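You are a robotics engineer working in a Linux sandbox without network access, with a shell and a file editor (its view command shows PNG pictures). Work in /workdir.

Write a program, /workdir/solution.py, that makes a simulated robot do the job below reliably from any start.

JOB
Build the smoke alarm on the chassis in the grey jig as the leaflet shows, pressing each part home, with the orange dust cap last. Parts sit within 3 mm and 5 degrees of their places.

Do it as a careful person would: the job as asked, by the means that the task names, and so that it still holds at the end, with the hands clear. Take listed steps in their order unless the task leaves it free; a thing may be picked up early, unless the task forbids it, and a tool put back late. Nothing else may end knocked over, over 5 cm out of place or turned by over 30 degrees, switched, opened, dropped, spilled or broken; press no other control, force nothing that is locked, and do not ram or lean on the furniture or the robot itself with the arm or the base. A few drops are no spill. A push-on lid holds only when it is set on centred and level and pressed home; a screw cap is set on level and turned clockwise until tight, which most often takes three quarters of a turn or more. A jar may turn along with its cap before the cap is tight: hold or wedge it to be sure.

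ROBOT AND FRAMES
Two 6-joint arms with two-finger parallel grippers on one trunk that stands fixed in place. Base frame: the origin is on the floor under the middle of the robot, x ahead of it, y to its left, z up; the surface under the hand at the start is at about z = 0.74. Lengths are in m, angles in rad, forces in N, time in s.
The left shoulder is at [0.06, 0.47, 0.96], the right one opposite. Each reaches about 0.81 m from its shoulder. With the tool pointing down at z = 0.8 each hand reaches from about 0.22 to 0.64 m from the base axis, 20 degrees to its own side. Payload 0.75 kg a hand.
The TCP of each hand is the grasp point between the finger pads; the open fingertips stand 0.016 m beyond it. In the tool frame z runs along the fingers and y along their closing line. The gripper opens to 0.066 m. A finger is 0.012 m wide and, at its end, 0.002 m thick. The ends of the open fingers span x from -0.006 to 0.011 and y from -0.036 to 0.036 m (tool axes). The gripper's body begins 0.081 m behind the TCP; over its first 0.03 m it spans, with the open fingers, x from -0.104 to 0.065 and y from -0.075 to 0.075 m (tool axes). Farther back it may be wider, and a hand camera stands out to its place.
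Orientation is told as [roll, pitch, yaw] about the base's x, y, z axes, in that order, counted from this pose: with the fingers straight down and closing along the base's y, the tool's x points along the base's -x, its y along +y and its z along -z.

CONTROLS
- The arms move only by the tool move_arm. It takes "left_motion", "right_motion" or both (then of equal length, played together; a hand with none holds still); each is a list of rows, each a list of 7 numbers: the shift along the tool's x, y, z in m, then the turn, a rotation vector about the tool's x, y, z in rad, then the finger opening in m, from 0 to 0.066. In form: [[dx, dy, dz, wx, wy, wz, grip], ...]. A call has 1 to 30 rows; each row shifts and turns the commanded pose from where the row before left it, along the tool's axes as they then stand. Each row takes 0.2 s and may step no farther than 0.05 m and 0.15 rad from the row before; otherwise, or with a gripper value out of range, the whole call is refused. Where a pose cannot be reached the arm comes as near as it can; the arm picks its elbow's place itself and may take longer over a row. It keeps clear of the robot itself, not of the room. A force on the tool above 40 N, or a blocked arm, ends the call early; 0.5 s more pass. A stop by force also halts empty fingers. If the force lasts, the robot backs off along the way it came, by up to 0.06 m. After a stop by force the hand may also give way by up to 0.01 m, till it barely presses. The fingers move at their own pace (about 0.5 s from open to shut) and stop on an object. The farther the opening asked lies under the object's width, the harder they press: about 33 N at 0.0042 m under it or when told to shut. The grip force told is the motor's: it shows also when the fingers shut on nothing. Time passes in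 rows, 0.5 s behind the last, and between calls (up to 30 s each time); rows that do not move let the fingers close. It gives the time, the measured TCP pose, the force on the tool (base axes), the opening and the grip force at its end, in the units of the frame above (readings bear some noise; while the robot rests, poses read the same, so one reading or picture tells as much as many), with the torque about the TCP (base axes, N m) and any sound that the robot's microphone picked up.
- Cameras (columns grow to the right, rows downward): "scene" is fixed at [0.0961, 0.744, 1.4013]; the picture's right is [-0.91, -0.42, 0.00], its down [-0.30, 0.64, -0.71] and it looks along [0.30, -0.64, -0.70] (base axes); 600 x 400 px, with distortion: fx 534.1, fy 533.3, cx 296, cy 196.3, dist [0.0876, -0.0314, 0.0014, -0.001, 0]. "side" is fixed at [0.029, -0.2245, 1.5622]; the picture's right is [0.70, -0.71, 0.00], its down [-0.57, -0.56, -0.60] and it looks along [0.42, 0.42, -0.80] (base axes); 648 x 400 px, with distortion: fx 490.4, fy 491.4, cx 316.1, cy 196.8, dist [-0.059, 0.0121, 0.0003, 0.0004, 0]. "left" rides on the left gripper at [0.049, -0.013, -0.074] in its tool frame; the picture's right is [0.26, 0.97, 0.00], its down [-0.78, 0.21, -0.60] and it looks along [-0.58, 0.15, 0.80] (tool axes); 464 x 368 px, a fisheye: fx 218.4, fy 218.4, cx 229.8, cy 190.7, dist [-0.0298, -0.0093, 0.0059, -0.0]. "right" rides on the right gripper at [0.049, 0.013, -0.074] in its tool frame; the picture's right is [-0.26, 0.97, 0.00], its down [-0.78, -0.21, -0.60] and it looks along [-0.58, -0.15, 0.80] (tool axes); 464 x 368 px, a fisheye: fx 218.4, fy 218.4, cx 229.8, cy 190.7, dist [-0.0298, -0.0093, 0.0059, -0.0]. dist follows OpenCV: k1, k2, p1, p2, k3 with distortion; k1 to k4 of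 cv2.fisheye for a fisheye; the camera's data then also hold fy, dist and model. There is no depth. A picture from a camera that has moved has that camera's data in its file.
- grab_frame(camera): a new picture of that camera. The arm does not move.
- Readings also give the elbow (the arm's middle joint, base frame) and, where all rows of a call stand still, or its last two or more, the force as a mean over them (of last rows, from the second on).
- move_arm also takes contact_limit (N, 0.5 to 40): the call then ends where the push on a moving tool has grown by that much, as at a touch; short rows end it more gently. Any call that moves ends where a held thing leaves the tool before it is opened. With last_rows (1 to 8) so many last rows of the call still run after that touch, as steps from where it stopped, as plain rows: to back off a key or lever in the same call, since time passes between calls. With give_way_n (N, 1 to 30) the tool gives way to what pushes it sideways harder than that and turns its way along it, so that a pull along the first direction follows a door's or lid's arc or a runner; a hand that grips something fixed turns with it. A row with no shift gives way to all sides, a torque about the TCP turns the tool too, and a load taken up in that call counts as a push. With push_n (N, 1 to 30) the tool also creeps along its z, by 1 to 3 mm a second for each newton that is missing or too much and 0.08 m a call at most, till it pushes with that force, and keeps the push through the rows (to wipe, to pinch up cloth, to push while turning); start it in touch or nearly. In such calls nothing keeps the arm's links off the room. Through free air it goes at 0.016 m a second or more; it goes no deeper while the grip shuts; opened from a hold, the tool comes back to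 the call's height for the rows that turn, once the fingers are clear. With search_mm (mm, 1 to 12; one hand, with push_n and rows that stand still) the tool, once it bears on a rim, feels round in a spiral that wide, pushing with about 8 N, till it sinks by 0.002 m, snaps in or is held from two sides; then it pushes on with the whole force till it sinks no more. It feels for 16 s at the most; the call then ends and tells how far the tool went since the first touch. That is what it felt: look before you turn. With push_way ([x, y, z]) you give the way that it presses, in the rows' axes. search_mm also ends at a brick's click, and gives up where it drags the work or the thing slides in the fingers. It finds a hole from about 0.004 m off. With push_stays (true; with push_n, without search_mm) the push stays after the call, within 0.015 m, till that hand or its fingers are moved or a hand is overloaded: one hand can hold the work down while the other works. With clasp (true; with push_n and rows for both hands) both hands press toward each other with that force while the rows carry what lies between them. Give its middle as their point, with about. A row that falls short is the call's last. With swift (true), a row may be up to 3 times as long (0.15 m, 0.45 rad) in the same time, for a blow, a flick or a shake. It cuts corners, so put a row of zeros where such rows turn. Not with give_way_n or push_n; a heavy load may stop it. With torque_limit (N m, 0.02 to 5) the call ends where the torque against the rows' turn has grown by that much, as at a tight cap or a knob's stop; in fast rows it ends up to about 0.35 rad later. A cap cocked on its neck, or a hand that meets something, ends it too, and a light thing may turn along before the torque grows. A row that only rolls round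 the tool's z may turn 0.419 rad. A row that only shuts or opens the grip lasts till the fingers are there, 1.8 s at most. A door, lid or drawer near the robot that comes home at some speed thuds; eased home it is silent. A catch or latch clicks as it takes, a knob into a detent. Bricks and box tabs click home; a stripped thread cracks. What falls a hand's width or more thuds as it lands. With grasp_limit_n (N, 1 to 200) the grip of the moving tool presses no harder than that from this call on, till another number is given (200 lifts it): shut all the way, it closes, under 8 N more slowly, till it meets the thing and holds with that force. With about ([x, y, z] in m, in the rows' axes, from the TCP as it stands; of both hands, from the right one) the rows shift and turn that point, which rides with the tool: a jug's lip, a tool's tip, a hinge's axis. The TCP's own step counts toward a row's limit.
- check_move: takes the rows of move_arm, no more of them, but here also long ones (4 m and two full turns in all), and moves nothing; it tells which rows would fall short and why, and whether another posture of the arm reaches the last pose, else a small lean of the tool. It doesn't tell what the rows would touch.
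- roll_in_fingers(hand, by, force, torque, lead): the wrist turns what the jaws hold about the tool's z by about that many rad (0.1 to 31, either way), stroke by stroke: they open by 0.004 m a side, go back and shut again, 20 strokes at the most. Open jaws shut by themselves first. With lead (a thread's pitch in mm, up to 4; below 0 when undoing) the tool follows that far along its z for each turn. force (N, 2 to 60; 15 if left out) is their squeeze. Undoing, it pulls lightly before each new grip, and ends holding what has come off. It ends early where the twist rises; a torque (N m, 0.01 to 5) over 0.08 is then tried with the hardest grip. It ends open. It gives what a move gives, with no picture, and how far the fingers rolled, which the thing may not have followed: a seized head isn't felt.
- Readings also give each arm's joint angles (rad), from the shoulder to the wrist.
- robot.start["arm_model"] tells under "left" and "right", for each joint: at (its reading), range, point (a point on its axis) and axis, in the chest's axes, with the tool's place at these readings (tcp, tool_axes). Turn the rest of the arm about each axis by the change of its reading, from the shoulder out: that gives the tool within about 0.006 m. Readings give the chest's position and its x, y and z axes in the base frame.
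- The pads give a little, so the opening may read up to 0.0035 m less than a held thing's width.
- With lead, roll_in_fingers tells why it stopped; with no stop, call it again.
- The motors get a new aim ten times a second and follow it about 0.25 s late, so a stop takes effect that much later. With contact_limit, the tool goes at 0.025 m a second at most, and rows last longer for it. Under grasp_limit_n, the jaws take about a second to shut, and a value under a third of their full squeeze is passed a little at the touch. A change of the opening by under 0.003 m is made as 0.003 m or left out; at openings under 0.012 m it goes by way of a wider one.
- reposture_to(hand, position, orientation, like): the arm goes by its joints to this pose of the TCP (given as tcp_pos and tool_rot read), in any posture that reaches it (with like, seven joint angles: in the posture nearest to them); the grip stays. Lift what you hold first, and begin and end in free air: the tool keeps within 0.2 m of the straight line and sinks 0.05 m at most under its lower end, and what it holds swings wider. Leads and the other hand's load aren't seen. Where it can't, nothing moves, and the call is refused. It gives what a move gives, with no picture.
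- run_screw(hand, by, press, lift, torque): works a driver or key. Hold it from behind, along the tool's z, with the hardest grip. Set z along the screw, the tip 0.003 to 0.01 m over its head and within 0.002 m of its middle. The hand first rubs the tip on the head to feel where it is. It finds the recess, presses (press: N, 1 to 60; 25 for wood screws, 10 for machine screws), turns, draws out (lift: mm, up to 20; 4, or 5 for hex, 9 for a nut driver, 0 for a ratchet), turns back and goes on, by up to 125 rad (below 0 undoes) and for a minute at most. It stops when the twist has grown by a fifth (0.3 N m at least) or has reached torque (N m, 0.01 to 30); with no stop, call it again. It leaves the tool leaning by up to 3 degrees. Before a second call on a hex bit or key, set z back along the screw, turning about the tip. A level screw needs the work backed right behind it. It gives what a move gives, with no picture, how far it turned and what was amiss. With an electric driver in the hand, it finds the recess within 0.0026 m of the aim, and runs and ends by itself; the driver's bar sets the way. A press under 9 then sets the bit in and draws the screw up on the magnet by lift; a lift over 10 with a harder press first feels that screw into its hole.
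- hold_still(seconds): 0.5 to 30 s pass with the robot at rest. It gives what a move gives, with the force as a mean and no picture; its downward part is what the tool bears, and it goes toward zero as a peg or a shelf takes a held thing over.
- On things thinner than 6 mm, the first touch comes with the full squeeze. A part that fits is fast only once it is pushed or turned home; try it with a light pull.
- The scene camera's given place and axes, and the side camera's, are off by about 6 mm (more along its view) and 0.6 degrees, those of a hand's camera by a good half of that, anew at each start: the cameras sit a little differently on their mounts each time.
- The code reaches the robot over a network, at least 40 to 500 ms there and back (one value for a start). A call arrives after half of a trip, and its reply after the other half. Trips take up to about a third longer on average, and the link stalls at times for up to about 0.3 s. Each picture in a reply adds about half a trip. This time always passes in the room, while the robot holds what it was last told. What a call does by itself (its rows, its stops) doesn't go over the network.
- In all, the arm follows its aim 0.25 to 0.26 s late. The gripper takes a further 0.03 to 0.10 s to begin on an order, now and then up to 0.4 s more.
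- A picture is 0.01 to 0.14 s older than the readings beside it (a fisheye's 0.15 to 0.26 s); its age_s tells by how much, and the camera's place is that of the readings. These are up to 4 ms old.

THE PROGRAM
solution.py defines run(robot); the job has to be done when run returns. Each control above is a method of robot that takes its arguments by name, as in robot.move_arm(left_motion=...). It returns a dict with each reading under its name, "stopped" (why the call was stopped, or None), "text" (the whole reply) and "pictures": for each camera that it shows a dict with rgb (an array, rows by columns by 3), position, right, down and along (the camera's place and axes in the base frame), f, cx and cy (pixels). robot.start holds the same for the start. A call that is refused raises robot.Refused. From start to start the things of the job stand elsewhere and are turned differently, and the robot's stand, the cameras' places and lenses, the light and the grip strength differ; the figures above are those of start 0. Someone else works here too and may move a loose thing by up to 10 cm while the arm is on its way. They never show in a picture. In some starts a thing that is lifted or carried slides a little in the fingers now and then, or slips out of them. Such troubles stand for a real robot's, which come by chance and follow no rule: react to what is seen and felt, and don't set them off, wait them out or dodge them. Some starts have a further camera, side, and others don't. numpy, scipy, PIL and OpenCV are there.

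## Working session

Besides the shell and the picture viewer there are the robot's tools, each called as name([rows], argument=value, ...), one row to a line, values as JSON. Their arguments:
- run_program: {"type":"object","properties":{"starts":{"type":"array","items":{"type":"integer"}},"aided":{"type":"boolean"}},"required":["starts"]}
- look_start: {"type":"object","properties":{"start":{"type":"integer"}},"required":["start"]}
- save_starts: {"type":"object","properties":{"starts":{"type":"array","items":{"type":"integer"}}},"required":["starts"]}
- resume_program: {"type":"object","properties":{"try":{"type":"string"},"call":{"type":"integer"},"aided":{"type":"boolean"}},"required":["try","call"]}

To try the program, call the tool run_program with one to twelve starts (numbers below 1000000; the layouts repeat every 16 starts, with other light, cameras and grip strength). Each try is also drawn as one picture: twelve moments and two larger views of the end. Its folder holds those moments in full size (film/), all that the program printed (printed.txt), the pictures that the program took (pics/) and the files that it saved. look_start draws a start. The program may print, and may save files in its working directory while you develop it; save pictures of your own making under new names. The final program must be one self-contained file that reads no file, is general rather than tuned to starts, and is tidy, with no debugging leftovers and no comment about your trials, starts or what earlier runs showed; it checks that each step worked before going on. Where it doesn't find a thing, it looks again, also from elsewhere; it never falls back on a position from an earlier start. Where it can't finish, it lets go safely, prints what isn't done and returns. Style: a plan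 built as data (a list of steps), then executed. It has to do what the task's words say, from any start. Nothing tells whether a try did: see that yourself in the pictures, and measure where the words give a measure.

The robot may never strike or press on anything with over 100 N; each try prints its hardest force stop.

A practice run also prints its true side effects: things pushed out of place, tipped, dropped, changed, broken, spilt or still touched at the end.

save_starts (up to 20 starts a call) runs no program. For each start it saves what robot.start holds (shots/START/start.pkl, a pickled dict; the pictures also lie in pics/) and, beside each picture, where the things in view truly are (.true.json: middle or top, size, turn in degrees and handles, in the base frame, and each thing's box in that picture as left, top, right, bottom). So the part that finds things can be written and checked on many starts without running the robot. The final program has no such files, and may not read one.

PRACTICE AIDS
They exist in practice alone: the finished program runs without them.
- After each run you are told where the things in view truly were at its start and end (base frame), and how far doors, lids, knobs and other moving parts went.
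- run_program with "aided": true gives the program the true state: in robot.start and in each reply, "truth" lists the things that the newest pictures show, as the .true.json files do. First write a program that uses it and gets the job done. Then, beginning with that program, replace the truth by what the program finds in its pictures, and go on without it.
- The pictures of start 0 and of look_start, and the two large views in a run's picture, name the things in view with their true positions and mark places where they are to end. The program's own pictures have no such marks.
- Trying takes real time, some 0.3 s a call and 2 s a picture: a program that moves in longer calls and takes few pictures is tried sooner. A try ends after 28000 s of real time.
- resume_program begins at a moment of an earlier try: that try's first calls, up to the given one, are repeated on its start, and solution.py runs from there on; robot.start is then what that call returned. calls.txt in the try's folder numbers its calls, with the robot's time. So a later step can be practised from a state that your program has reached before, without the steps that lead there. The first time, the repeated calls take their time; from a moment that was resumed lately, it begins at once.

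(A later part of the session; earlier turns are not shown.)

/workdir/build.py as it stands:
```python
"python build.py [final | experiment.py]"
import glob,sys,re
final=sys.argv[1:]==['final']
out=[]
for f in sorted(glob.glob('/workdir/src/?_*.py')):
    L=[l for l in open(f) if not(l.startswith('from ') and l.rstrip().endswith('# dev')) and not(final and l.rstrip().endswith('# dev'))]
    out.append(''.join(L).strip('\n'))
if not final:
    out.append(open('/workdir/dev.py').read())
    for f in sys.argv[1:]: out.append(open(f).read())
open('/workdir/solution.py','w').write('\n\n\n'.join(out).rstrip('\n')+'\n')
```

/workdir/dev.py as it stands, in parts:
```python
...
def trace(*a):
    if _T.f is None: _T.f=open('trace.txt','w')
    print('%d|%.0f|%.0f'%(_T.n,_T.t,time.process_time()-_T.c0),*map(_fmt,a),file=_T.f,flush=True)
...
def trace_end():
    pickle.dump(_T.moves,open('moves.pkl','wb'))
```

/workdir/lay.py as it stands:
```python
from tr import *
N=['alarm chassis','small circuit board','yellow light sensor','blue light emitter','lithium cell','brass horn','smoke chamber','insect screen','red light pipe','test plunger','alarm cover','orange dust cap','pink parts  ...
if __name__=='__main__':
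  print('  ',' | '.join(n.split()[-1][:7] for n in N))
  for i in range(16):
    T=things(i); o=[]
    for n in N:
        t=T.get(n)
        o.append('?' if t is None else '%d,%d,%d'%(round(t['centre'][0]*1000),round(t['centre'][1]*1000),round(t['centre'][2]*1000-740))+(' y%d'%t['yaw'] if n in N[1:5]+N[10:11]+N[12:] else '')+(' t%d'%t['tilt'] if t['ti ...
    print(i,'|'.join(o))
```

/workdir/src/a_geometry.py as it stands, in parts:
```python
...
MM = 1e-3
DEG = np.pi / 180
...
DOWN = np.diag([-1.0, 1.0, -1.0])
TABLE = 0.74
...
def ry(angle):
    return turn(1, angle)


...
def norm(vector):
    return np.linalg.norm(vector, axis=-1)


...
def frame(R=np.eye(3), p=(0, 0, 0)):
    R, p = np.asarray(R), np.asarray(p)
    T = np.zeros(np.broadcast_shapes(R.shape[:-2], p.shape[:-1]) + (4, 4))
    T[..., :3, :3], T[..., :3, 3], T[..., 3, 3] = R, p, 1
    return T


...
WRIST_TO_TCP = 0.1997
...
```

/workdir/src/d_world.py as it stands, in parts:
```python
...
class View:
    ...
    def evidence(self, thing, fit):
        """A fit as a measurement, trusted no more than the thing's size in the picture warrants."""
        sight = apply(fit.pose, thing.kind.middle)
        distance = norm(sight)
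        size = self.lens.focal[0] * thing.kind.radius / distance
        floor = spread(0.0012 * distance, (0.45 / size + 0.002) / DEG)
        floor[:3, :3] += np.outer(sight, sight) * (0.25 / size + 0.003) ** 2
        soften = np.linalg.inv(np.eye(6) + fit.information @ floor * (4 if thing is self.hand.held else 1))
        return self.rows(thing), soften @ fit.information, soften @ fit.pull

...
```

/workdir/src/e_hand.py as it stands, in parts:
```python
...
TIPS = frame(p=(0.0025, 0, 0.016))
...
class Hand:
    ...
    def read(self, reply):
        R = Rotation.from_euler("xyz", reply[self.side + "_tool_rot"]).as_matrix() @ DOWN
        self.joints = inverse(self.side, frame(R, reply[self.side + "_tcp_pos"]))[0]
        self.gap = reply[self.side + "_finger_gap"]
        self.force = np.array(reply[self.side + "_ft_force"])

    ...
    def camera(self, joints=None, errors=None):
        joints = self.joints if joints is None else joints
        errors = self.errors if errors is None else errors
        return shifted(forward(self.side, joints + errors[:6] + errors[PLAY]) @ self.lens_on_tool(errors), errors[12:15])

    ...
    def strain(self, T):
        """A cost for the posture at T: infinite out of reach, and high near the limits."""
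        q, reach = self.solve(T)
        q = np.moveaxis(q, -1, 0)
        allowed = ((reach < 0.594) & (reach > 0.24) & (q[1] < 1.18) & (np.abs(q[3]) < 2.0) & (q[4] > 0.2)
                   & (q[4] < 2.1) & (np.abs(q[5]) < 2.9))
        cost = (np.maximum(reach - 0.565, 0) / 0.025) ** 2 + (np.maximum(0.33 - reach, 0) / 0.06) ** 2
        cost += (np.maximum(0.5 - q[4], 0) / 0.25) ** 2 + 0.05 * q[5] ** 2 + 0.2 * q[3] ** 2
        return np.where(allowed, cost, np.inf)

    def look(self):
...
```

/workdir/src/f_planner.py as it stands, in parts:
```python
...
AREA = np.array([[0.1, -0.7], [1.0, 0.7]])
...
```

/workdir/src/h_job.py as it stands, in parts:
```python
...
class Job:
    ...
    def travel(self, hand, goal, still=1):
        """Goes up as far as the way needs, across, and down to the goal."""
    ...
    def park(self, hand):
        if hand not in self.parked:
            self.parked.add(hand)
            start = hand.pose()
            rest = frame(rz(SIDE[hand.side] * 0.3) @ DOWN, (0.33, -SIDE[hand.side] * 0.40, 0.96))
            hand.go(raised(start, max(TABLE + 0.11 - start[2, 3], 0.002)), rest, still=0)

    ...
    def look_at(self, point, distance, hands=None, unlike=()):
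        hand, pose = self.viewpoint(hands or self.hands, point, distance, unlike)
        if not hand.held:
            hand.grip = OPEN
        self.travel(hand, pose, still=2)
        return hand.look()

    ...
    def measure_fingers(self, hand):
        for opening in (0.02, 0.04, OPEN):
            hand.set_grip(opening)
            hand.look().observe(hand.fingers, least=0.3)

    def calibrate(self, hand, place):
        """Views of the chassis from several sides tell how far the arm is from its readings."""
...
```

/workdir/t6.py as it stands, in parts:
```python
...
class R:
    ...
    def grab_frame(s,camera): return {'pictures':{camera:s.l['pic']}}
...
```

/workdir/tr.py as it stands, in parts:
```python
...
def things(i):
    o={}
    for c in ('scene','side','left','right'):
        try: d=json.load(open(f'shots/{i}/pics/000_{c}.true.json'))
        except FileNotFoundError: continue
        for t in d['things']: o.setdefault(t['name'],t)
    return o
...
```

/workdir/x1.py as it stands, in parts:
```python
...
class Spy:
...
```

```bash
cd /workdir && cat src/h_job.py x1.py dev.py
```

```text
from f_planner import *  # dev

# ---------------------------------------------------------------- the job


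@dataclass
class Step:
    """One part to fit: its seat in the frame of what carries it, and how far it goes in."""
    kind: Kind
    carrier: Kind
    seat: np.ndarray
    travel: float
    push: float = 15


def at(x, y, z, R=np.eye(3)):
    return frame(R, np.array([x, y, z]) * MM)


PLAN = [
    Step(BOARD, CHASSIS, at(0, 0, 20.6), 9 * MM),
    Step(SENSOR, BOARD, at(0, -6.74, 1.6), 4 * MM),
    Step(EMITTER, BOARD, at(0, 6.74, 1.6), 4 * MM),
    Step(CELL, BOARD, at(-30.2, 0, 10.7, rx(-np.pi / 2)), 10 * MM),
    Step(HORN, BOARD, at(30.3, 0, 1.6), 4 * MM),
    Step(CHAMBER, BOARD, at(0, 0, 1.6), 4 * MM),
    Step(SCREEN, CHAMBER, at(0, 0, 1.6), 24.5 * MM),
    Step(PIPE, CHASSIS, at(19.55, -33.85, 17.9), 11.5 * MM),
    Step(PLUNGER, CHASSIS, at(-19.55, -33.85, 17.9), 11.5 * MM),
    Step(COVER, CHASSIS, at(0, 0, 17.4), 7 * MM),
    Step(CAP, COVER, at(0, 0, 30), 19 * MM),
]


class Job:
    def __init__(self, robot):
        self.robot, self.belief = robot, Belief()
        self.hands = [Hand(robot, self.belief, side) for side in SIDE]
        self.base = Thing(self.belief, CHASSIS)
        self.parts = {step.kind: Thing(self.belief, step.kind) for step in PLAN}
        self.places = {CHASSIS: frame()}
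        self.ground = bare_table()
        self.parked = set()

    # What stands where

    def loose(self):
        return [part for part in self.parts.values() if part.pose is not None and not part.fitted]

    def near(self, point, distance=0.12):
        """The things that may show beside the point in a picture."""
        return [thing for thing in [self.base] + self.loose() if thing.pose is not None
                and (thing.holder or norm(thing.middle - point) < distance + thing.kind.radius)]

    def relief(self, without=None):
        things = [thing for thing in [self.base] + self.loose()
                  if thing is not without and thing.pose is not None and not thing.holder]
        return Relief(self.ground, things)

    def seat(self, step):
        return self.base.pose @ self.places[step.carrier] @ step.seat

    # Moving about

    def clear_along(self, hand, path, relief, margin):
        poses = np.array([hand.pose(q) for q in path])
        cloud = finger_cloud(hand.gap)
        if hand.held:
            cloud = np.vstack([cloud, apply(inv(hand.fingers.pose) @ hand.held.pose, hand.held.kind.points)])
        return min(relief.clearance(poses, cloud, margin).min(), relief.clearance(poses, BODY_CLOUD, 30).min())

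    def travel(self, hand, goal, still=1):
        """Goes up as far as the way needs, across, and down to the goal."""
        for other in self.hands:
            if other is not hand:
                self.park(other)
        self.parked.discard(hand)
        relief, start = self.relief(), hand.pose()
        for height in np.arange(min(start[2, 3], goal[2, 3]), TABLE + 0.22, 0.01):
            first, second = (raised(T, max(height - T[2, 3], 0)) for T in (start, goal))
            begin = hand.solve(first)[0]
            if self.clear_along(hand, [begin] + hand.line(begin, second, 0.012), relief, 15) > 0.016:
                break
        way = [first] * int(first[2, 3] > start[2, 3] + MM) + [second] * int(second[2, 3] > goal[2, 3] + MM)
        return hand.go(*way, goal, still=still)

    def park(self, hand):
        if hand not in self.parked:
            self.parked.add(hand)
            start = hand.pose()
            rest = frame(rz(SIDE[hand.side] * 0.3) @ DOWN, (0.33, -SIDE[hand.side] * 0.40, 0.96))
            hand.go(raised(start, max(TABLE + 0.11 - start[2, 3], 0.002)), rest, still=0)

    def viewpoint(self, hands, point, distance, unlike=()):
        """The best hand and pose to see the point from, along none of the given lines of sight."""
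        spin, lean = np.meshgrid(np.arange(0, 360, 15) * DEG, np.arange(-45, 46, 7.5) * DEG)
        R = (rz(spin) @ ry(lean) @ DOWN).reshape(-1, 3, 3)
        poses = frame(R, point - R @ [0.004 + 0.25 * distance, 0, distance])
        relief, options = self.relief(), []
        room = np.minimum(relief.clearance(poses, finger_cloud(OPEN), 15), relief.clearance(poses, BODY_CLOUD, 30))
        for hand in hands:
            sight = point - (poses @ inv(hand.fingers.pose))[:, :3, 3]
            sight /= norm(sight)[:, None]
            cost = hand.strain(poses) + (np.arccos(-sight[:, 2]) / (35 * DEG)) ** 2 + 0.5 * (lean.ravel() / 0.5) ** 2
            cost += 0.4 * norm(hand.solve(poses)[0] - hand.joints) + (hand in self.parked) + 50 * (room < 0.014)
            for line in unlike:
                cost += 6 * np.maximum(1 - np.arccos(np.clip(sight @ line, -1, 1)) / (40 * DEG), 0)
            options.append((cost.min(), hand, poses[cost.argmin()]))
        cost, hand, pose = min(options, key=lambda option: option[0])
        if cost > 40 and distance < 0.3:
            return self.viewpoint(hands, point, distance + 0.025, unlike)
        return hand, pose

    def look_at(self, point, distance, hands=None, unlike=()):
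        hand, pose = self.viewpoint(hands or self.hands, point, distance, unlike)
        if not hand.held:
            hand.grip = OPEN
        self.travel(hand, pose, still=2)
        return hand.look()

    # Getting to know the arms

    def measure_fingers(self, hand):
        for opening in (0.02, 0.04, OPEN):
            hand.set_grip(opening)
            hand.look().observe(hand.fingers, least=0.3)

    def calibrate(self, hand, place):
        """Views of the chassis from several sides tell how far the arm is from its readings."""
        lines = []
        for distance in (0.16, 0.11, 0.08, 0.11):
            point = place if self.base.pose is None else self.base.middle
            view = self.look_at(point, distance, [hand], lines)
            if self.base.pose is None:
                view.recognise(self.base, point, [], 0.06, 0.3)
                self.base.rest_on([TABLE], np.inf)
            view.observe(self.base)
            lines.append((point - view.camera[:3, 3]) / norm(point - view.camera[:3, 3]))

    # Finding a part

    def examine(self, part, place):
        """Finds the part's pose about a place, from two sides."""
        distance = 0.035 + 0.8 * part.kind.radius
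        part.pose = None
        view = self.look_at(place, distance + 0.015)
        if not view.recognise(part, place, self.near(place), 0.025):
            return False
        line = (part.middle - view.camera[:3, 3]) / norm(part.middle - view.camera[:3, 3])
        view = self.look_at(part.middle, distance, [view.hand], [line])
        if not view.observe(part, self.near(part.middle)):
            return False
        part.rest_on([TABLE, TABLE + 6 * MM])
        return True

    # Taking and setting down

    def close_in(self, hand, aim, heights, watch):
        """Comes down on a pose by stages, looking and correcting at each."""
        for height in heights:
            self.steer(hand, raised(aim(), height))
            if not watch(hand.look()):
                return False
        return True

    def pick(self, part, transfer):
        hand, kind = transfer.hand, part.kind
        hand.grip = opening_for(kind)
        top = apply(part.pose, kind.points)[:, 2].max() - (part.pose @ transfer.grasp)[2, 3]
        self.travel(hand, raised(part.pose @ transfer.grasp, top + 0.025), still=2)
        if not hand.look().observe(part, self.near(part.middle)):
            return False
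        if not self.close_in(hand, lambda: part.pose @ transfer.grasp, [top + 0.006],
                             lambda view: view.observe(part, self.near(part.middle))):
            return False
        self.arrive(hand, part.pose @ transfer.grasp, 1.2 * MM)
        hand.look().observe(part, self.near(part.middle))
        self.arrive(hand, part.pose @ transfer.grasp, 1.2 * MM)
        hand.set_grip(0, grasp_limit_n=kind.squeeze)
        trace("gripped", hand.gap / MM, "hand in part", (inv(part.pose) @ hand.pose())[:3, 3] / MM)  # dev
        if abs(hand.gap - kind.width * MM) > 4.5 * MM:
            hand.set_grip(opening_for(kind))
            return False
        in_hand = inv(hand.pose()) @ part.pose
        in_hand = shifted(in_hand, [0, -apply(in_hand, np.array(kind.pinch) * MM)[1], 0])
        axes = np.kron(np.eye(2), hand.fingers.pose[:3, :3])
        part.put(hand.fingers.pose @ in_hand, axes @ spread([MM, 0.4 * MM, MM], [2, 3, 2]) @ axes.T, hand)
        hand.held = part
        hand.look().observe(part, self.near(hand.pose()[:3, 3]))
        hand.go(raised(hand.pose(), 0.03), stride=0.01)
        return self.check_hold(hand, hand.look())

    def steer(self, hand, goal, point=(0, 0, 0), free=True):
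        step = step_to(goal, hand.pose(), apply(hand.pose(), point))
        if norm(step[:2]) > 4 * MM or norm(step[3:5]) > 1.5 * DEG:
            return hand.go(goal, stride=0.006, still=2)
        return hand.nudge(goal, point, free=free)

    def arrive(self, hand, goal, tolerance, tries=3):
        for _ in range(tries):
            if norm(hand.pose()[:3, 3] - goal[:3, 3]) < tolerance:
                break
            self.steer(hand, goal)

    def check_hold(self, hand, view):
        """Tells whether the part is still in the fingers, and follows it if it has slid."""
        part, others = hand.held, self.near(hand.pose()[:3, 3])
        axes = np.kron(np.eye(2), hand.fingers.pose[:3, :3])
        slide = axes @ spread([MM, 0.15 * MM, MM], [1, 4, 1]) @ axes.T
        fit = view.match(part, others, slide)
        if fit.score >= 0.3:
            if view.surprise(part, fit) > 9:
                self.belief.widen(part, slide)
                trace("SLID", view.surprise(part, fit))  # dev
            view.accept(part, fit)
        trace("in hand", apply(inv(hand.fingers.pose) @ part.pose, np.array(part.kind.pinch) * MM) / MM, (inv(hand.fingers.pose) @ part.pose)[:3, 2])  # dev
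        return fit.score >= 0.3

    def hand_for(self, hand, target):
        """Where the hand has to be for what it holds to be at the target."""
        return target @ inv(hand.held.pose) @ hand.fingers.pose

    def best_spin(self, hand, target):
        """Of the poses that are all one to a round part, the easiest for the hand."""
        kind = hand.held.kind
        if not kind.round:
            return frame()
        spins = frame(rz(np.arange(0, 360, 7.5) * DEG))
        cost = Grasps(kind).costs(hand, self.hand_for(hand, target @ spins), self.relief(), opening_for(kind) - 0.008)
        return spins[cost.argmin()]

    def release(self, hand):
        part, hand.held = hand.held, None
        part.put(part.world_pose(), spread(1.5 * MM, 3))
        hand.set_grip(hand.gap + 0.009)
        hand.go(raised(hand.pose(), 0.04), stride=0.01, still=2)

    def put_down(self, hand, stop):
        stop = stop @ self.best_spin(hand, stop)
        self.travel(hand, raised(self.hand_for(hand, stop), 0.02), still=2)
        self.check_hold(hand, hand.look())
        hand.go(raised(self.hand_for(hand, stop), 0.006), stride=0.008)
        hand.go(self.hand_for(hand, stop), stride=0.003)
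        self.release(hand)

    def stops(self, part, seat):
        """Poses on free patches of the table where the part could be taken anew."""
        kind, relief = part.kind, self.relief(part)
        grid = np.stack(np.meshgrid(np.arange(0.29, 0.56, 0.015), self.base.middle[1] + np.arange(-0.24, 0.25, 0.015)), -1).reshape(-1, 2)
        free = grid[relief.height(grid, int(kind.radius / MM) + 22) < TABLE + MM]
        if not len(free):
            return []
        spots = [free[norm(free - (0.33, 0)).argmin()], free[norm(free - part.middle[:2]).argmin()]]
        while len(spots) < 12:
            spots.append(free[norm(free[:, None] - spots).min(1).argmax()])
        rests = {tuple(part.nearest_rest()[0]), tuple(kind.rests[0]), tuple(STANDING)}
        return [kind.resting(np.array(down), yaw, spot) for spot in spots for down in rests
                for yaw in ([0] if kind.round and down[2] else np.arange(0, 360, 20) * DEG)]
NAMES={BOARD:'small circuit board',SENSOR:'yellow light sensor',EMITTER:'blue light emitter',CELL:'lithium cell',HORN:'brass horn',CHAMBER:'smoke chamber',SCREEN:'insect screen',PIPE:'red light pipe',PLUNGER:'test plunger',COVER:'alarm cover',CAP:'orange dust cap',CHASSIS:'alarm chassis'}
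class Spy:
    "keeps the truth that comes with replies"
    def __init__(s,robot): s.r=robot; s.start=robot.start; s.truth={}; s.note(robot.start); s.Refused=robot.Refused
    def note(s,r):
        for t in r.get('truth') or []: s.truth[t['name']]=t
        return r
    def __getattr__(s,k): return lambda **kw: s.note(getattr(s.r,k)(**kw))
def tell(job,kind):
    t=job.robot.truth[NAMES[kind]]; trace('TRUTH',kind.name,(np.array(t['centre'])-TABLE*UP)/MM,t['yaw'],t['tilt'])
def aided_setup(robot):
    job=Job(Spy(robot)); R=job.robot
    for h in job.hands: job.park(h)
    R.grab_frame(camera='scene')
    for h in job.hands: job.measure_fingers(h); trace('fingers',h.side,(TIPS@inv(h.fingers.pose))[:3,3]/MM)
    c=np.array(R.truth['alarm chassis']['centre'])
    for h in sorted(job.hands,key=lambda h:norm(shoulder(h.side)-c)): job.calibrate(h,c); trace('errors',h.errors[:6]/DEG,h.errors[12:18]/MM)
    trace('base',(job.base.pose[:3,3]-c)/MM,logm(job.base.pose[:3,:3])/DEG)
    off=job.base.pose[:3,3]-c; off[2]=0; job.off=off
    def rect(t,z):
        P=apply(frame(rz(t['yaw']*DEG),t['centre']+off),[(i*t['size'][0]/2,j*t['size'][1]/2,0) for i,j in((1,1),(1,-1),(-1,-1),(-1,1))])
        cv2.fillConvexPoly(job.ground,np.round((P[:,1::-1]-AREA[0,::-1])/MM).astype(np.int32),TABLE+z)
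    for n,z in(('pink parts holder',.006),('pink board rest',.014),('red tape gun',.058)):
        if n in R.truth: rect(R.truth[n],z)
    x=AREA[0,0]+np.arange(job.ground.shape[0])*MM
    job.ground=np.maximum(job.ground,(TABLE+np.clip((x-c[0]-.14)*2,0,.27))[:,None]*(np.abs(AREA[0,1]+np.arange(job.ground.shape[1])*MM-c[1]-.02)<.25)).astype(np.float32)
    job.ground[:,:int((c[1]-.44-AREA[0,1])/MM)]=TABLE+.065
    for k,p in job.parts.items():
        t=R.truth.get(NAMES[k])
        if t: p.put(k.resting(k.rests[0],0,t['centre']+off,t['foot_top_z'][0]),spread(.005,30))
    return job
def fetch(job,step):
    part=job.parts[step.kind]
    for _ in range(5):
        if not job.examine(part,np.array(job.robot.truth[NAMES[step.kind]]['centre'])+job.off): trace('not found'); continue
        tell(job,step.kind); trace('est',(part.middle-job.off-TABLE*UP)/MM)
        t=plan_transfer(job.hands,part,job.seat(step),job.stops(part,job.seat(step)),job.relief(part),[])
        if t is None: trace('no plan'); return
        if not job.pick(part,t):
            trace('pick failed')
            if t.hand.held: job.release(t.hand)
            continue
        if t.stop is None: return t.hand
        job.put_down(t.hand,t.stop); t.hand.look()
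def offset(job,hand,step):
    P=inv(job.seat(step))@hand.held.world_pose(); R=job.seat(step)[:3,:3]
    return R@P[:3,3]/MM,R@(logm(P[:3,:3]) if not step.kind.round else logm(swing(UP,P[:3,2])))/DEG
def fitted(job,step):
    part=job.parts[step.kind]; part.fitted=True
    job.places[step.kind]=job.places[step.carrier]@step.seat; job.base.bodies=job.base.bodies+[(step.kind.solids,job.places[step.kind])]
def after(job,hand,step):
    part=job.parts[step.kind]; job.belief.widen(part,spread(1*MM,2))
    v=hand.look(); v.observe(job.base,job.near(job.base.middle,0)); ok=v.observe(part,[job.base])
    P=inv(job.seat(step))@part.pose; R=job.seat(step)[:3,:3]; trace('AFTER',step.kind.name,ok,R@P[:3,3]/MM,(logm(P[:3,:3]) if not step.kind.round else logm(swing(UP,P[:3,2])))/DEG); tell(job,step.kind)
    return (R@P[:3,3])/MM
def insert(job,hand,step):
    spin=job.best_spin(hand,job.seat(step))
    aim=lambda:job.hand_for(hand,job.seat(step)@spin)
    foot=lambda:(inv(hand.fingers.pose)@hand.held.pose)[:3,3]
    def watch(tag=''):
        view=hand.look(); view.observe(job.base,job.near(job.base.middle,0)); job.check_hold(hand,view); o=offset(job,hand,step); trace('OFFSET'+tag,*o); return o
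    extra_h=0.016 if step.kind in(CHAMBER,) else 0.028 if step.kind is COVER else 0
    job.travel(hand,raised(aim(),step.travel+0.02+extra_h),still=2); watch()
    job.steer(hand,raised(aim(),step.travel+0.007+extra_h),foot()); watch()
    for off in ((0,0),(0,0),(.7,0),(-.7,0),(0,.7),(0,-.7)):
        off=np.r_[off,0]*MM
        for k in range(6):
            job.steer(hand,raised(shifted(aim(),off),step.travel+(0.0035 if k==0 else 0.002)),foot()); o=watch()
            if norm(o[0][:2]-off[:2]/MM)<0.4 and o[0][2]<step.travel/MM+3.7 and norm(o[1])<2: break
        hand.nudge(raised(shifted(aim(),off),step.travel-0.003),foot(),free=False); o=watch(' touch')
        if o[0][2]<step.travel/MM-1.5 or step.travel<.005:
            hand.nudge(raised(hand.pose(),-o[0][2]*MM-0.002),foot(),free=False); o=watch(' down')
        if o[0][2]<min(step.travel/MM-1.2,3.5): break
        hand.nudge(raised(hand.pose(),0.008),foot(),free=False)
    hand.press(12,foot()); watch(' p12'); hand.press(25,foot()); watch(' p25')
TOP={BOARD:(0,0,5.5),SENSOR:(0,0,16),EMITTER:(0,0,16),CELL:(0,-8,0),HORN:(0,0,14),CHAMBER:(0,0,25.7),SCREEN:(0,0,19),PIPE:(0,0,31),PLUNGER:(0,0,32),COVER:(0,0,49),CAP:(0,0,20.8)}
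def tip_press(job,hand,step):
    part=job.parts[step.kind]; point=lambda:apply(part.pose,np.array(TOP[step.kind])*MM)
    spin,lean=np.meshgrid(np.arange(0,360,15)*DEG,np.arange(-22.5,23,7.5)*DEG); R=(rz(spin)@ry(lean)@DOWN).reshape(-1,3,3)
    gap=0.0345 if step.kind is SCREEN else 0
    P=frame(R,point()+0.002*UP); c=Grasps(step.kind).costs(hand,P,job.relief(),gap)+3*(lean.ravel()/.3)**2+.2*norm(hand.solve(P)[0]-hand.joints); R=R[c.argmin()]
    hand.set_grip(gap); job.travel(hand,frame(R,point()+0.012*UP),still=2); hand.look().observe(job.base,job.near(job.base.middle,0))
    job.arrive(hand,frame(R,point()+0.004*UP),0.8*MM); hand.nudge(frame(R,point()-0.002*UP),free=False)
    for f in (10,20,30): hand.press(f); trace('tip at',(hand.pose()[:3,3]-point())/MM)
    hand.go(raised(hand.pose(),0.035),stride=0.01); hand.set_grip(OPEN)
def run(robot):
    try:
        job=aided_setup(robot)
        for step in PLAN:
            hand=fetch(job,step)
            if hand is None: break
            insert(job,hand,step)
            job.release(hand); o=after(job,hand,step)
            if norm(o[:2])>3: break
            tip_press(job,hand,step); o=after(job,hand,step); fitted(job,step)
            if o[2]>3.5: break
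    finally: trace_end()
import pickle, time, os
class _T:
    f=None; n=0; t=0; views=[]; moves=[]; shots=[]; c0=time.process_time(); save=True
def _fmt(a):
    if isinstance(a,(float,np.floating)): return ('%.2f'%a).rstrip('0').rstrip('.')
    if isinstance(a,np.ndarray) and a.ndim==0: return _fmt(float(a))
    if isinstance(a,(list,tuple,np.ndarray)): return '['+' '.join(_fmt(x) for x in a)+']'
    return str(a)
def trace(*a):
    if _T.f is None: _T.f=open('trace.txt','w')
    print('%d|%.0f|%.0f'%(_T.n,_T.t,time.process_time()-_T.c0),*map(_fmt,a),file=_T.f,flush=True)
def trace_view(view):
    _T.n+=1; view.n=_T.n
def trace_fit(view,thing,matcher,fit,expected,pixels):
    d=step_to(fit.pose,expected,apply(expected,thing.kind.middle)); R=view.camera[:3,:3]
    trace('  fit',view.n,thing.name,'held' if thing.holder else '','px',pixels,'e',fit.edges,'c',fit.colour,'d',(R@d[:3]/MM).round(1),(R@d[3:]/DEG).round(1))
    if _T.save and hasattr(matcher,'adapted'):
        P=100*matcher.paint(matcher.drawn(fit.pose),2,0.2)**(1/GAMMA)
        os.makedirs('fits',exist_ok=True)
        cv2.imwrite('fits/%03d_%s.jpg'%(view.n,thing.name.split()[-1]),np.clip(np.hstack([matcher.real,P])[:,:,::-1]*1.25,0,255).astype(np.uint8),[1,92])
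def trace_move(hand,before,path,command,heading,stopped,free):
    d=step_to(hand.pose(),hand.pose(path[-1]),hand.pose()[:3,3])
    _T.moves.append(dict(side=hand.side,before=before,goal=path[-1],c0=command[0],c1=command[-1],heading=heading,after=hand.joints,n=len(path),stopped=stopped,free=free,force=hand.force,held=hand.held and hand.held.name))
    trace('    mv',hand.side[0],len(path),((hand.pose()[:3,3]-TABLE*UP)/MM).round(1),'err',(d[:3]/MM).round(1),(d[3:]/DEG).round(1),'F',hand.force)
def trace_reply(reply):
    _T.t=reply['time_s']; e=extra(reply)
    if e: trace('REPLY',e[:300])
def extra(reply):
    return ' / '.join(l for l in reply['text'].split('\n') if l and not l.startswith(('time_s','left_','right_','chest','left joints','right joints','truth','stops so far')))
def trace_end():
    pickle.dump(_T.moves,open('moves.pkl','wb'))
```

View /workdir/start0/pics/000_scene.png

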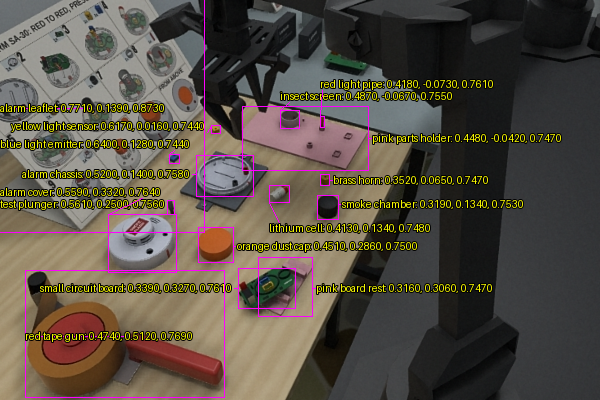

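```bash
cd /workdir && python lay.py | head -60; cat tr.py; cat sheet.py; cat tg.sh; cat pv.py; ls runs; ls shots | head -50
```

```text
   chassis | board | sensor | emitter | cell | horn | chamber | screen | pipe | plunger | cover | cap | holder | rest
0 520,140,18|339,327,21 y-125 t21|617,16,4 y-122 t90|640,128,4 y-4 t90|413,134,8 y162|352,65,7|319,134,13|487,-67,15|418,-73,21|561,250,16|559,332,24 y-91|451,286,10|448,-42,7 y-90|316,306,7 y-94
1 470,90,18|349,-43,22 y-154 t5|414,-142,4 y-172 t90|274,-4,6 y-14 t90|572,-53,8 y172|353,148,7|473,-13,19|451,-83,15|363,-105,21|358,116,16|501,235,24 y-119|349,227,10|392,-72,7 y-87|275,220,7 y-90
2 470,-10,18|348,13,7 y161|601,69,4 y-77 t90|403,-221,9 y-12 t141|585,-72,8 y-30|595,-145,7|272,-161,19|321,-105,15|351,-184,21|600,-211,16|454,165,24 y-171|345,149,10|382,-154,7 y-93|275,120,7 y-90
3 520,140,18|596,382,7 y-22|500,1,10 y12 t90|300,-70,4 y-42 t90|374,-92,11 y136 t121|635,151,7|445,-41,19|377,-3,15|410,-46,21|616,-84,16|464,299,24 y81|326,162,10|440,-15,7 y-90|325,270,7 y-90
4 520,-60,18|343,7,15 y-76 t11|409,-127,4 y142 t90|309,-100,4 y30 t90|543,-232,14 y-13|553,59,7|604,150,13|611,-170,9|410,-246,21|395,201,16|505,164,24 y-89|442,51,10|440,-215,7 y-90|329,68,7 y-86
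5 ?|282,258,21 y-109|374,186,4 y36 t90|561,27,4 y20 t90|350,61,8 y-17|326,-8,13|277,-109,19|444,-149,9|360,-96,21|391,-67,22|475,271,24 y28|288,119,10|390,-65,7 y-90|282,257,7 y-109
6 470,90,18|324,24,11 y-12 t6|457,-40,10 y164 t90|550,-8,4 y28 t90|471,1,15 y0 t2|359,107,7|435,-155,13|546,-111,9|360,-96,21|494,-108,22|423,304,24 y-82|373,182,10|390,-65,7 y-90|275,220,7 y-90
7 470,90,18|292,177,18 y157 t15|510,-18,4 y96 t90|281,54,4 y106 t90|289,-74,14 y-77|567,133,7|360,-115,19|343,82,9|303,-106,21|473,-89,16|520,260,24 y-66|384,333,10|332,-75,7 y-90|261,206,7 y-53
8 520,-60,18|307,-42,7 y-97|299,-206,4 y99 t90|387,-35,4 y148 t90|380,-313,8 y89 t91|326,-136,8 t91|414,22,13|632,-163,9|422,-230,21|397,-93,16|577,119,24 y178|395,96,10|455,-202,7 y-96|325,70,7 y-90
9 520,-60,18|346,-25,7 y162|429,-307,4 y-55 t90|372,-126,4 y142 t90|685,-217,8 y77|329,-190,13|288,-134,13|358,-296,12 t9|410,-246,21|426,66,16|522,134,24 y64|338,190,10|440,-215,7 y-90|325,70,7 y-90
10 520,40,18|326,193,18 y18 t15|286,-89,4 y133 t90|269,-176,4 y14 t90|546,-58,14 y121|618,75,7|312,53,13|408,67,9|410,-146,21|375,-159,22|590,214,24 y-89|436,227,10|440,-115,7 y-90|291,184,7 y-102
11 470,90,18|361,302,7 y97|236,113,4 y38 t90|337,198,4 y124 t90|373,123,8 y-81|564,156,7|581,40,13|496,-142,13 t13|390,-99,21|320,118,16|547,242,24 y-86|306,56,10|421,-68,7 y-91|275,220,7 y-90
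12 520,140,18|313,281,21 y-80|372,93,4 y174 t90|294,-3,4 y-126 t90|297,139,8 y21|517,54,10 t37|489,252,13|562,-88,13 t11|417,-49,21|416,384,16|544,360,24 y10|407,230,10|447,-18,7 y-90|313,280,7 y-80
13 520,140,18|342,131,7 y173|419,124,4 y-101 t90|419,302,4 y-99 t90|281,-40,8 y41|434,-104,7|603,-74,13|411,15,15|410,-46,21|436,225,16|528,314,24 y147|364,375,10|440,-15,7 y-90|325,270,7 y-90
14 520,40,18|281,216,20 y96 t17|324,-15,4 y-64 t90|383,76,4 y-34 t90|380,-109,14 y-65 t119|532,-154,13|604,-153,13|391,13,9|407,-155,21|414,-182,22|563,219,24 y-10|380,208,10|434,-122,7 y-85|289,180,7 y-98
15 470,90,18|374,331,7 y87|547,-86,10 y93 t90|530,-57,10 y-64 t90|566,106,8 y-3|258,49,7|558,53,13|326,34,9|406,-105,21|357,141,16|503,245,24 y-52|381,216,10|437,-75,7 y-91|275,220,7 y-90
import json,glob,pickle,numpy as np
def things(i):
    o={}
    for c in ('scene','side','left','right'):
        try: d=json.load(open(f'shots/{i}/pics/000_{c}.true.json'))
        except FileNotFoundError: continue
        for t in d['things']: o.setdefault(t['name'],t)
    return o
def load(i): return pickle.load(open(f'shots/{i}/start.pkl','rb'))
import cv2,numpy as np,sys
def sheet(ims,cols=3,scale=1,out='v/a.png',labels=None):
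    ims=[cv2.imread(i) if isinstance(i,str) else i for i in ims]
    ims=[cv2.resize(i,None,fx=scale,fy=scale,interpolation=cv2.INTER_CUBIC) if scale!=1 else i.copy() for i in ims]
    H=max(i.shape[0] for i in ims);W=max(i.shape[1] for i in ims)
    rows=(len(ims)+cols-1)//cols
    o=np.zeros((rows*H,cols*W,3),np.uint8)
    for k,i in enumerate(ims):
        if labels: cv2.putText(i,str(labels[k]),(3,14),0,0.5,(0,255,255),1)
        o[k//cols*H:k//cols*H+i.shape[0],k%cols*W:k%cols*W+i.shape[1]]=i
    cv2.imwrite(out,o)
if __name__=='__main__':
    sheet(sys.argv[3:],int(sys.argv[1]),float(sys.argv[2]),labels=[a.split('/')[-1][:-4] for a in sys.argv[3:]])
#!/bin/bash
# tg.sh run_start pattern [width]
grep -E "$2" runs/$1/trace.txt | cut -c1-${3:-170}
"pv.py run n n n : the program's pictures by their trace number"
import sys,glob,cv2
from sheet import sheet
F=[f for f in sorted(glob.glob(f'runs/{sys.argv[1]}/pics/*.png'),key=lambda f:int(f.split('/')[-1].split('_')[0])) if not f.split('/')[-1].startswith('000') and ('left' in f or 'right' in f)]
N=[int(a) for a in sys.argv[2:]]
sheet([cv2.convertScaleAbs(cv2.imread(F[n-1]),alpha=1.3) for n in N],3,1,labels=N)
002_start8
003_start0
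004_start0
005_start0
005_start1
005_start2
005_start6
006_start11
006_start13
006_start8
007_start13
007_start9
008_start0
008_start11
008_start13
009_start0
009_start11
009_start13
010_start11
010_start13
010_start8
011_start8
0
1
10
11
12
13
14
15
2
3
4
5
6
7
8
9
```

```bash
cd /workdir && python - <<'E'
import tr,json
for i in (0,2,5,8):
    t=tr.things(i)
    for n in t:
        if 'pink' in n or 'leaflet' in n or 'tape' in n or 'pipe' in n: print(i,{k:v for k,v in t[n].items() if k not in('box',)})
    print(list(t))
E
ls runs/005_start0/pics | wc -l; ls runs/005_start0/pics | head -8; cat runs/005_start0/pics/$(ls runs/005_start0/pics | grep json | sed -n 8p); cat obs.py | head -40
```

```text
0 {'name': 'red light pipe', 'centre': [0.418, -0.073, 0.761], 'size': [0.006, 0.006, 0.031], 'yaw': 90.0, 'tilt': 0, 'foot_top_z': [0.746, 0.777]}
0 {'name': 'pink board rest', 'centre': [0.316, 0.306, 0.747], 'size': [0.1, 0.04, 0.014], 'yaw': -94.0, 'tilt': 0, 'foot_top_z': [0.74, 0.754]}
0 {'name': 'pink parts holder', 'centre': [0.448, -0.042, 0.747], 'size': [0.124, 0.236, 0.015], 'yaw': -90.0, 'tilt': 0, 'foot_top_z': [0.74, 0.755]}
0 {'name': 'red tape gun', 'centre': [0.474, 0.512, 0.769], 'size': [0.307, 0.125, 0.058], 'yaw': 5.0, 'tilt': 0, 'foot_top_z': [0.74, 0.798], 'handles': [[0.382, 0.487, 0.769]]}
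0 {'name': 'alarm leaflet', 'centre': [0.771, 0.139, 0.873], 'size': [0.42, 0.193, 0.265], 'yaw': -89.0, 'tilt': 0, 'foot_top_z': [0.74, 1.005]}
['insect screen', 'test plunger', 'red light pipe', 'small circuit board', 'blue light emitter', 'yellow light sensor', 'lithium cell', 'brass horn', 'smoke chamber', 'alarm cover', 'orange dust cap', 'pink board rest', 'alarm chassis', 'pink parts holder', 'red tape gun', 'alarm leaflet']
2 {'name': 'red light pipe', 'centre': [0.351, -0.184, 0.761], 'size': [0.006, 0.006, 0.031], 'yaw': 87.0, 'tilt': 0, 'foot_top_z': [0.746, 0.777]}
2 {'name': 'pink board rest', 'centre': [0.275, 0.12, 0.747], 'size': [0.1, 0.04, 0.014], 'yaw': -90.0, 'tilt': 0, 'foot_top_z': [0.74, 0.754]}
2 {'name': 'pink parts holder', 'centre': [0.382, -0.154, 0.747], 'size': [0.124, 0.236, 0.015], 'yaw': -93.0, 'tilt': 0, 'foot_top_z': [0.74, 0.755]}
2 {'name': 'red tape gun', 'centre': [0.424, 0.362, 0.769], 'size': [0.307, 0.125, 0.058], 'yaw': 5.0, 'tilt': 0, 'foot_top_z': [0.74, 0.798], 'handles': [[0.332, 0.337, 0.769]]}
2 {'name': 'alarm leaflet', 'centre': [0.732, 0.021, 0.873], 'size': [0.42, 0.193, 0.265], 'yaw': -93.0, 'tilt': 0, 'foot_top_z': [0.74, 1.005]}
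['insect screen', 'test plunger', 'red light pipe', 'small circuit board', 'blue light emitter', 'yellow light sensor', 'lithium cell', 'brass horn', 'smoke chamber', 'alarm cover', 'orange dust cap', 'alarm chassis', 'pink board rest', 'pink parts holder', 'red tape gun', 'alarm leaflet']
5 {'name': 'red light pipe', 'centre': [0.36, -0.096, 0.761], 'size': [0.006, 0.006, 0.031], 'yaw': 90.0, 'tilt': 0, 'foot_top_z': [0.746, 0.777]}
5 {'name': 'pink parts holder', 'centre': [0.39, -0.065, 0.747], 'size': [0.124, 0.236, 0.015], 'yaw': -90.0, 'tilt': 0, 'foot_top_z': [0.74, 0.755]}
5 {'name': 'pink board rest', 'centre': [0.282, 0.257, 0.747], 'size': [0.1, 0.04, 0.014], 'yaw': -109.0, 'tilt': 0, 'foot_top_z': [0.74, 0.754]}
['insect screen', 'test plunger', 'red light pipe', 'small circuit board', 'blue light emitter', 'yellow light sensor', 'lithium cell', 'brass horn', 'smoke chamber', 'alarm cover', 'orange dust cap', 'standby battery', 'pink parts holder', 'pink board rest', 'main circuit board']
8 {'name': 'red light pipe', 'centre': [0.422, -0.23, 0.761], 'size': [0.006, 0.006, 0.031], 'yaw': 84.0, 'tilt': 0, 'foot_top_z': [0.746, 0.777]}
8 {'name': 'pink parts holder', 'centre': [0.455, -0.202, 0.747], 'size': [0.124, 0.236, 0.015], 'yaw': -96.0, 'tilt': 0, 'foot_top_z': [0.74, 0.755]}
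8 {'name': 'pink board rest', 'centre': [0.325, 0.07, 0.747], 'size': [0.1, 0.04, 0.014], 'yaw': -90.0, 'tilt': 0, 'foot_top_z': [0.74, 0.754]}
['insect screen', 'test plunger', 'red light pipe', 'small circuit board', 'blue light emitter', 'yellow light sensor', 'lithium cell', 'brass horn', 'smoke chamber', 'alarm cover', 'orange dust cap', 'pink parts holder', 'pink board rest', 'alarm chassis', 'standby battery', 'main circuit board']
8
000_left.json
000_left.png
000_right.json
000_right.png
000_scene.json
000_scene.png
000_side.json
000_side.png
from geo import *
out=[]
for run,st in (('006',13),('006',8),('006',11),('004',0)):
    L=pickle.load(open(f'runs/{run}_start{st}/log.pkl','rb')); TT=things(st)
    for m in BUILD:
        if st==0 and m=='board': continue
        S=BUILD[m](load_par(m))
        for i,l in enumerate(L):
            if l['cam'] not in SIDE: continue
            pic=l['pic']; C=campose(pic); T0=inv(C)@opose(TT[NAME[m]]); up=C[2,:3]
            uv=project(pic,T0[:3,3])
            if np.linalg.norm(T0[:3,3])>0.22 or not(60<uv[0]<400 and 25<uv[1]<150): continue
            T,sc=slide(pic,[(S,T0)],0,up,30); T,H,s=align(pic,[(S,T)],{0:weak(.01,5)},up,LEVELS[:1]+LEVELS+LEVELS[2:])
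            if not s or s[0][0]<0.7: continue
            cen=app(T[0],(points(S).min(0)+points(S).max(0))/2)
            out.append(dict(st=st,h=l['cam'],m=m,i=i,T=T[0],H=H[0],cen=cen,C=C,r=l['r'],O=opose(TT[NAME[m]]),s=s[0][0],cmd=l['cmd']))
pickle.dump(out,open('obs.pkl','wb')); print(len(out))cat: runs/005_start0/pics/: Is a directory
```

```bash
cd /workdir && python - <<'E'
import re
def sub(f,a,b,n=1):
    s=open(f).read(); assert a in s,(f,a); open(f,'w').write(s.replace(a,b,n))
# self collision + limits
sub('src/e_hand.py','''        allowed = ((reach < 0.594) & (reach > 0.24) & (q[1] < 1.18) & (np.abs(q[3]) < 2.0) & (q[4] > 0.2)
                   & (q[4] < 2.1) & (np.abs(q[5]) < 2.9))
''','''        ahead = T[..., 0, 3] - (WRIST_TO_TCP + TIPS[2, 3]) * T[..., 0, 2]
        allowed = ((reach < 0.594) & (reach > 0.24) & (q[1] < 1.15) & (np.abs(q[3]) < 2.0) & (q[4] > 0.2)
                   & (q[4] < 2.1) & (np.abs(q[5]) < 2.9) & (ahead > 0.22))
''')
sub('src/d_world.py','''        floor[:3, :3] += np.outer(sight, sight) * (0.25 / size + 0.003) ** 2
''','''        floor[:3, :3] += np.outer(sight, sight) * (0.25 / size + 0.003) ** 2
        floor[3:, 3:] += (np.eye(3) - np.outer(sight, sight) / distance ** 2) * (35 / size ** 2) ** 2
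''')
E
cat > x3.py <<'E'
exec(open('/workdir/x1.py').read().split('def aided_setup')[0]) if False else None
E
python - <<'E'
s=open('/workdir/x1.py').read().split('def aided_setup')[0]
open('/workdir/x0.py','w').write(s)
E
cat > x3.py <<'E'
def run(robot):
    try:
        job=Job(Spy(robot)); R=job.robot
        job.ground+=0.07
        for h in job.hands: job.park(h)
        scene=R.grab_frame(camera='scene')['pictures']['scene']
        for h in job.hands: job.measure_fingers(h)
        views=[]
        for h,ys in zip(job.hands,((0.36,0.12),(-0.34,-0.11))):
            for x,y in ((0.33,ys[0]),(0.56,ys[0]),(0.56,ys[1]),(0.33,ys[1])):
                views.append(job.look_at(np.array([x,y,TABLE]),0.2,[h])); trace('cam',views[-1].camera[:3,3]/MM,views[-1].camera[:3,2])
        c=np.array(R.truth['alarm chassis']['centre'])
        job.ground-=0.07
        x=AREA[0,0]+np.arange(job.ground.shape[0])*MM
        job.ground=np.maximum(job.ground,(TABLE+np.clip((x-c[0]-.12)*1.5,0,.27))[:,None]).astype(np.float32)
        for h in job.hands[::-1]: job.calibrate(h,c); trace('errors',h.errors[:6]/DEG,h.errors[12:18]/MM)
        extra_v=[]
        for n,ds in (('pink parts holder',(0.13,0.08,0.08)),('pink board rest',(0.08,0.06))):
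            lines=[]; p=np.array(R.truth[n]['centre'])
            for d in ds:
                v=job.look_at(p,d,None,lines); extra_v.append(v); lines.append((p-v.camera[:3,3])/norm(p-v.camera[:3,3]))
        t=R.truth['alarm leaflet']; lc=np.array(t['centre']); h=job.hands[0] if lc[1]>-0.05 else job.hands[1]
        for dy in (0.12,0.04,-0.05):
            T=frame(ry(-25*DEG)@DOWN,lc+(-0.075,dy,0.075))
            if np.isfinite(h.strain(T)):
                job.travel(h,T,still=2); extra_v.append(h.look())
        pack=lambda v:dict(side=v.hand.side,rgb=v.rgb,joints=v.joints,gap=v.gap,stated=v.stated)
        pickle.dump(dict(start={k:v for k,v in robot.start.items() if k!='truth'},scene=scene,views=[pack(v) for v in views],extra=[pack(v) for v in extra_v],hands={h.side:(h.errors,h.mount,h.fingers.pose) for h in job.hands},cov=job.belief.covariance,base=job.base.pose,truth=R.truth),open('survey.pkl','wb'))
    finally: trace_end()
E
python build.py x0.py x3.py; python -c "import solution"
```

```text
(no output)
```

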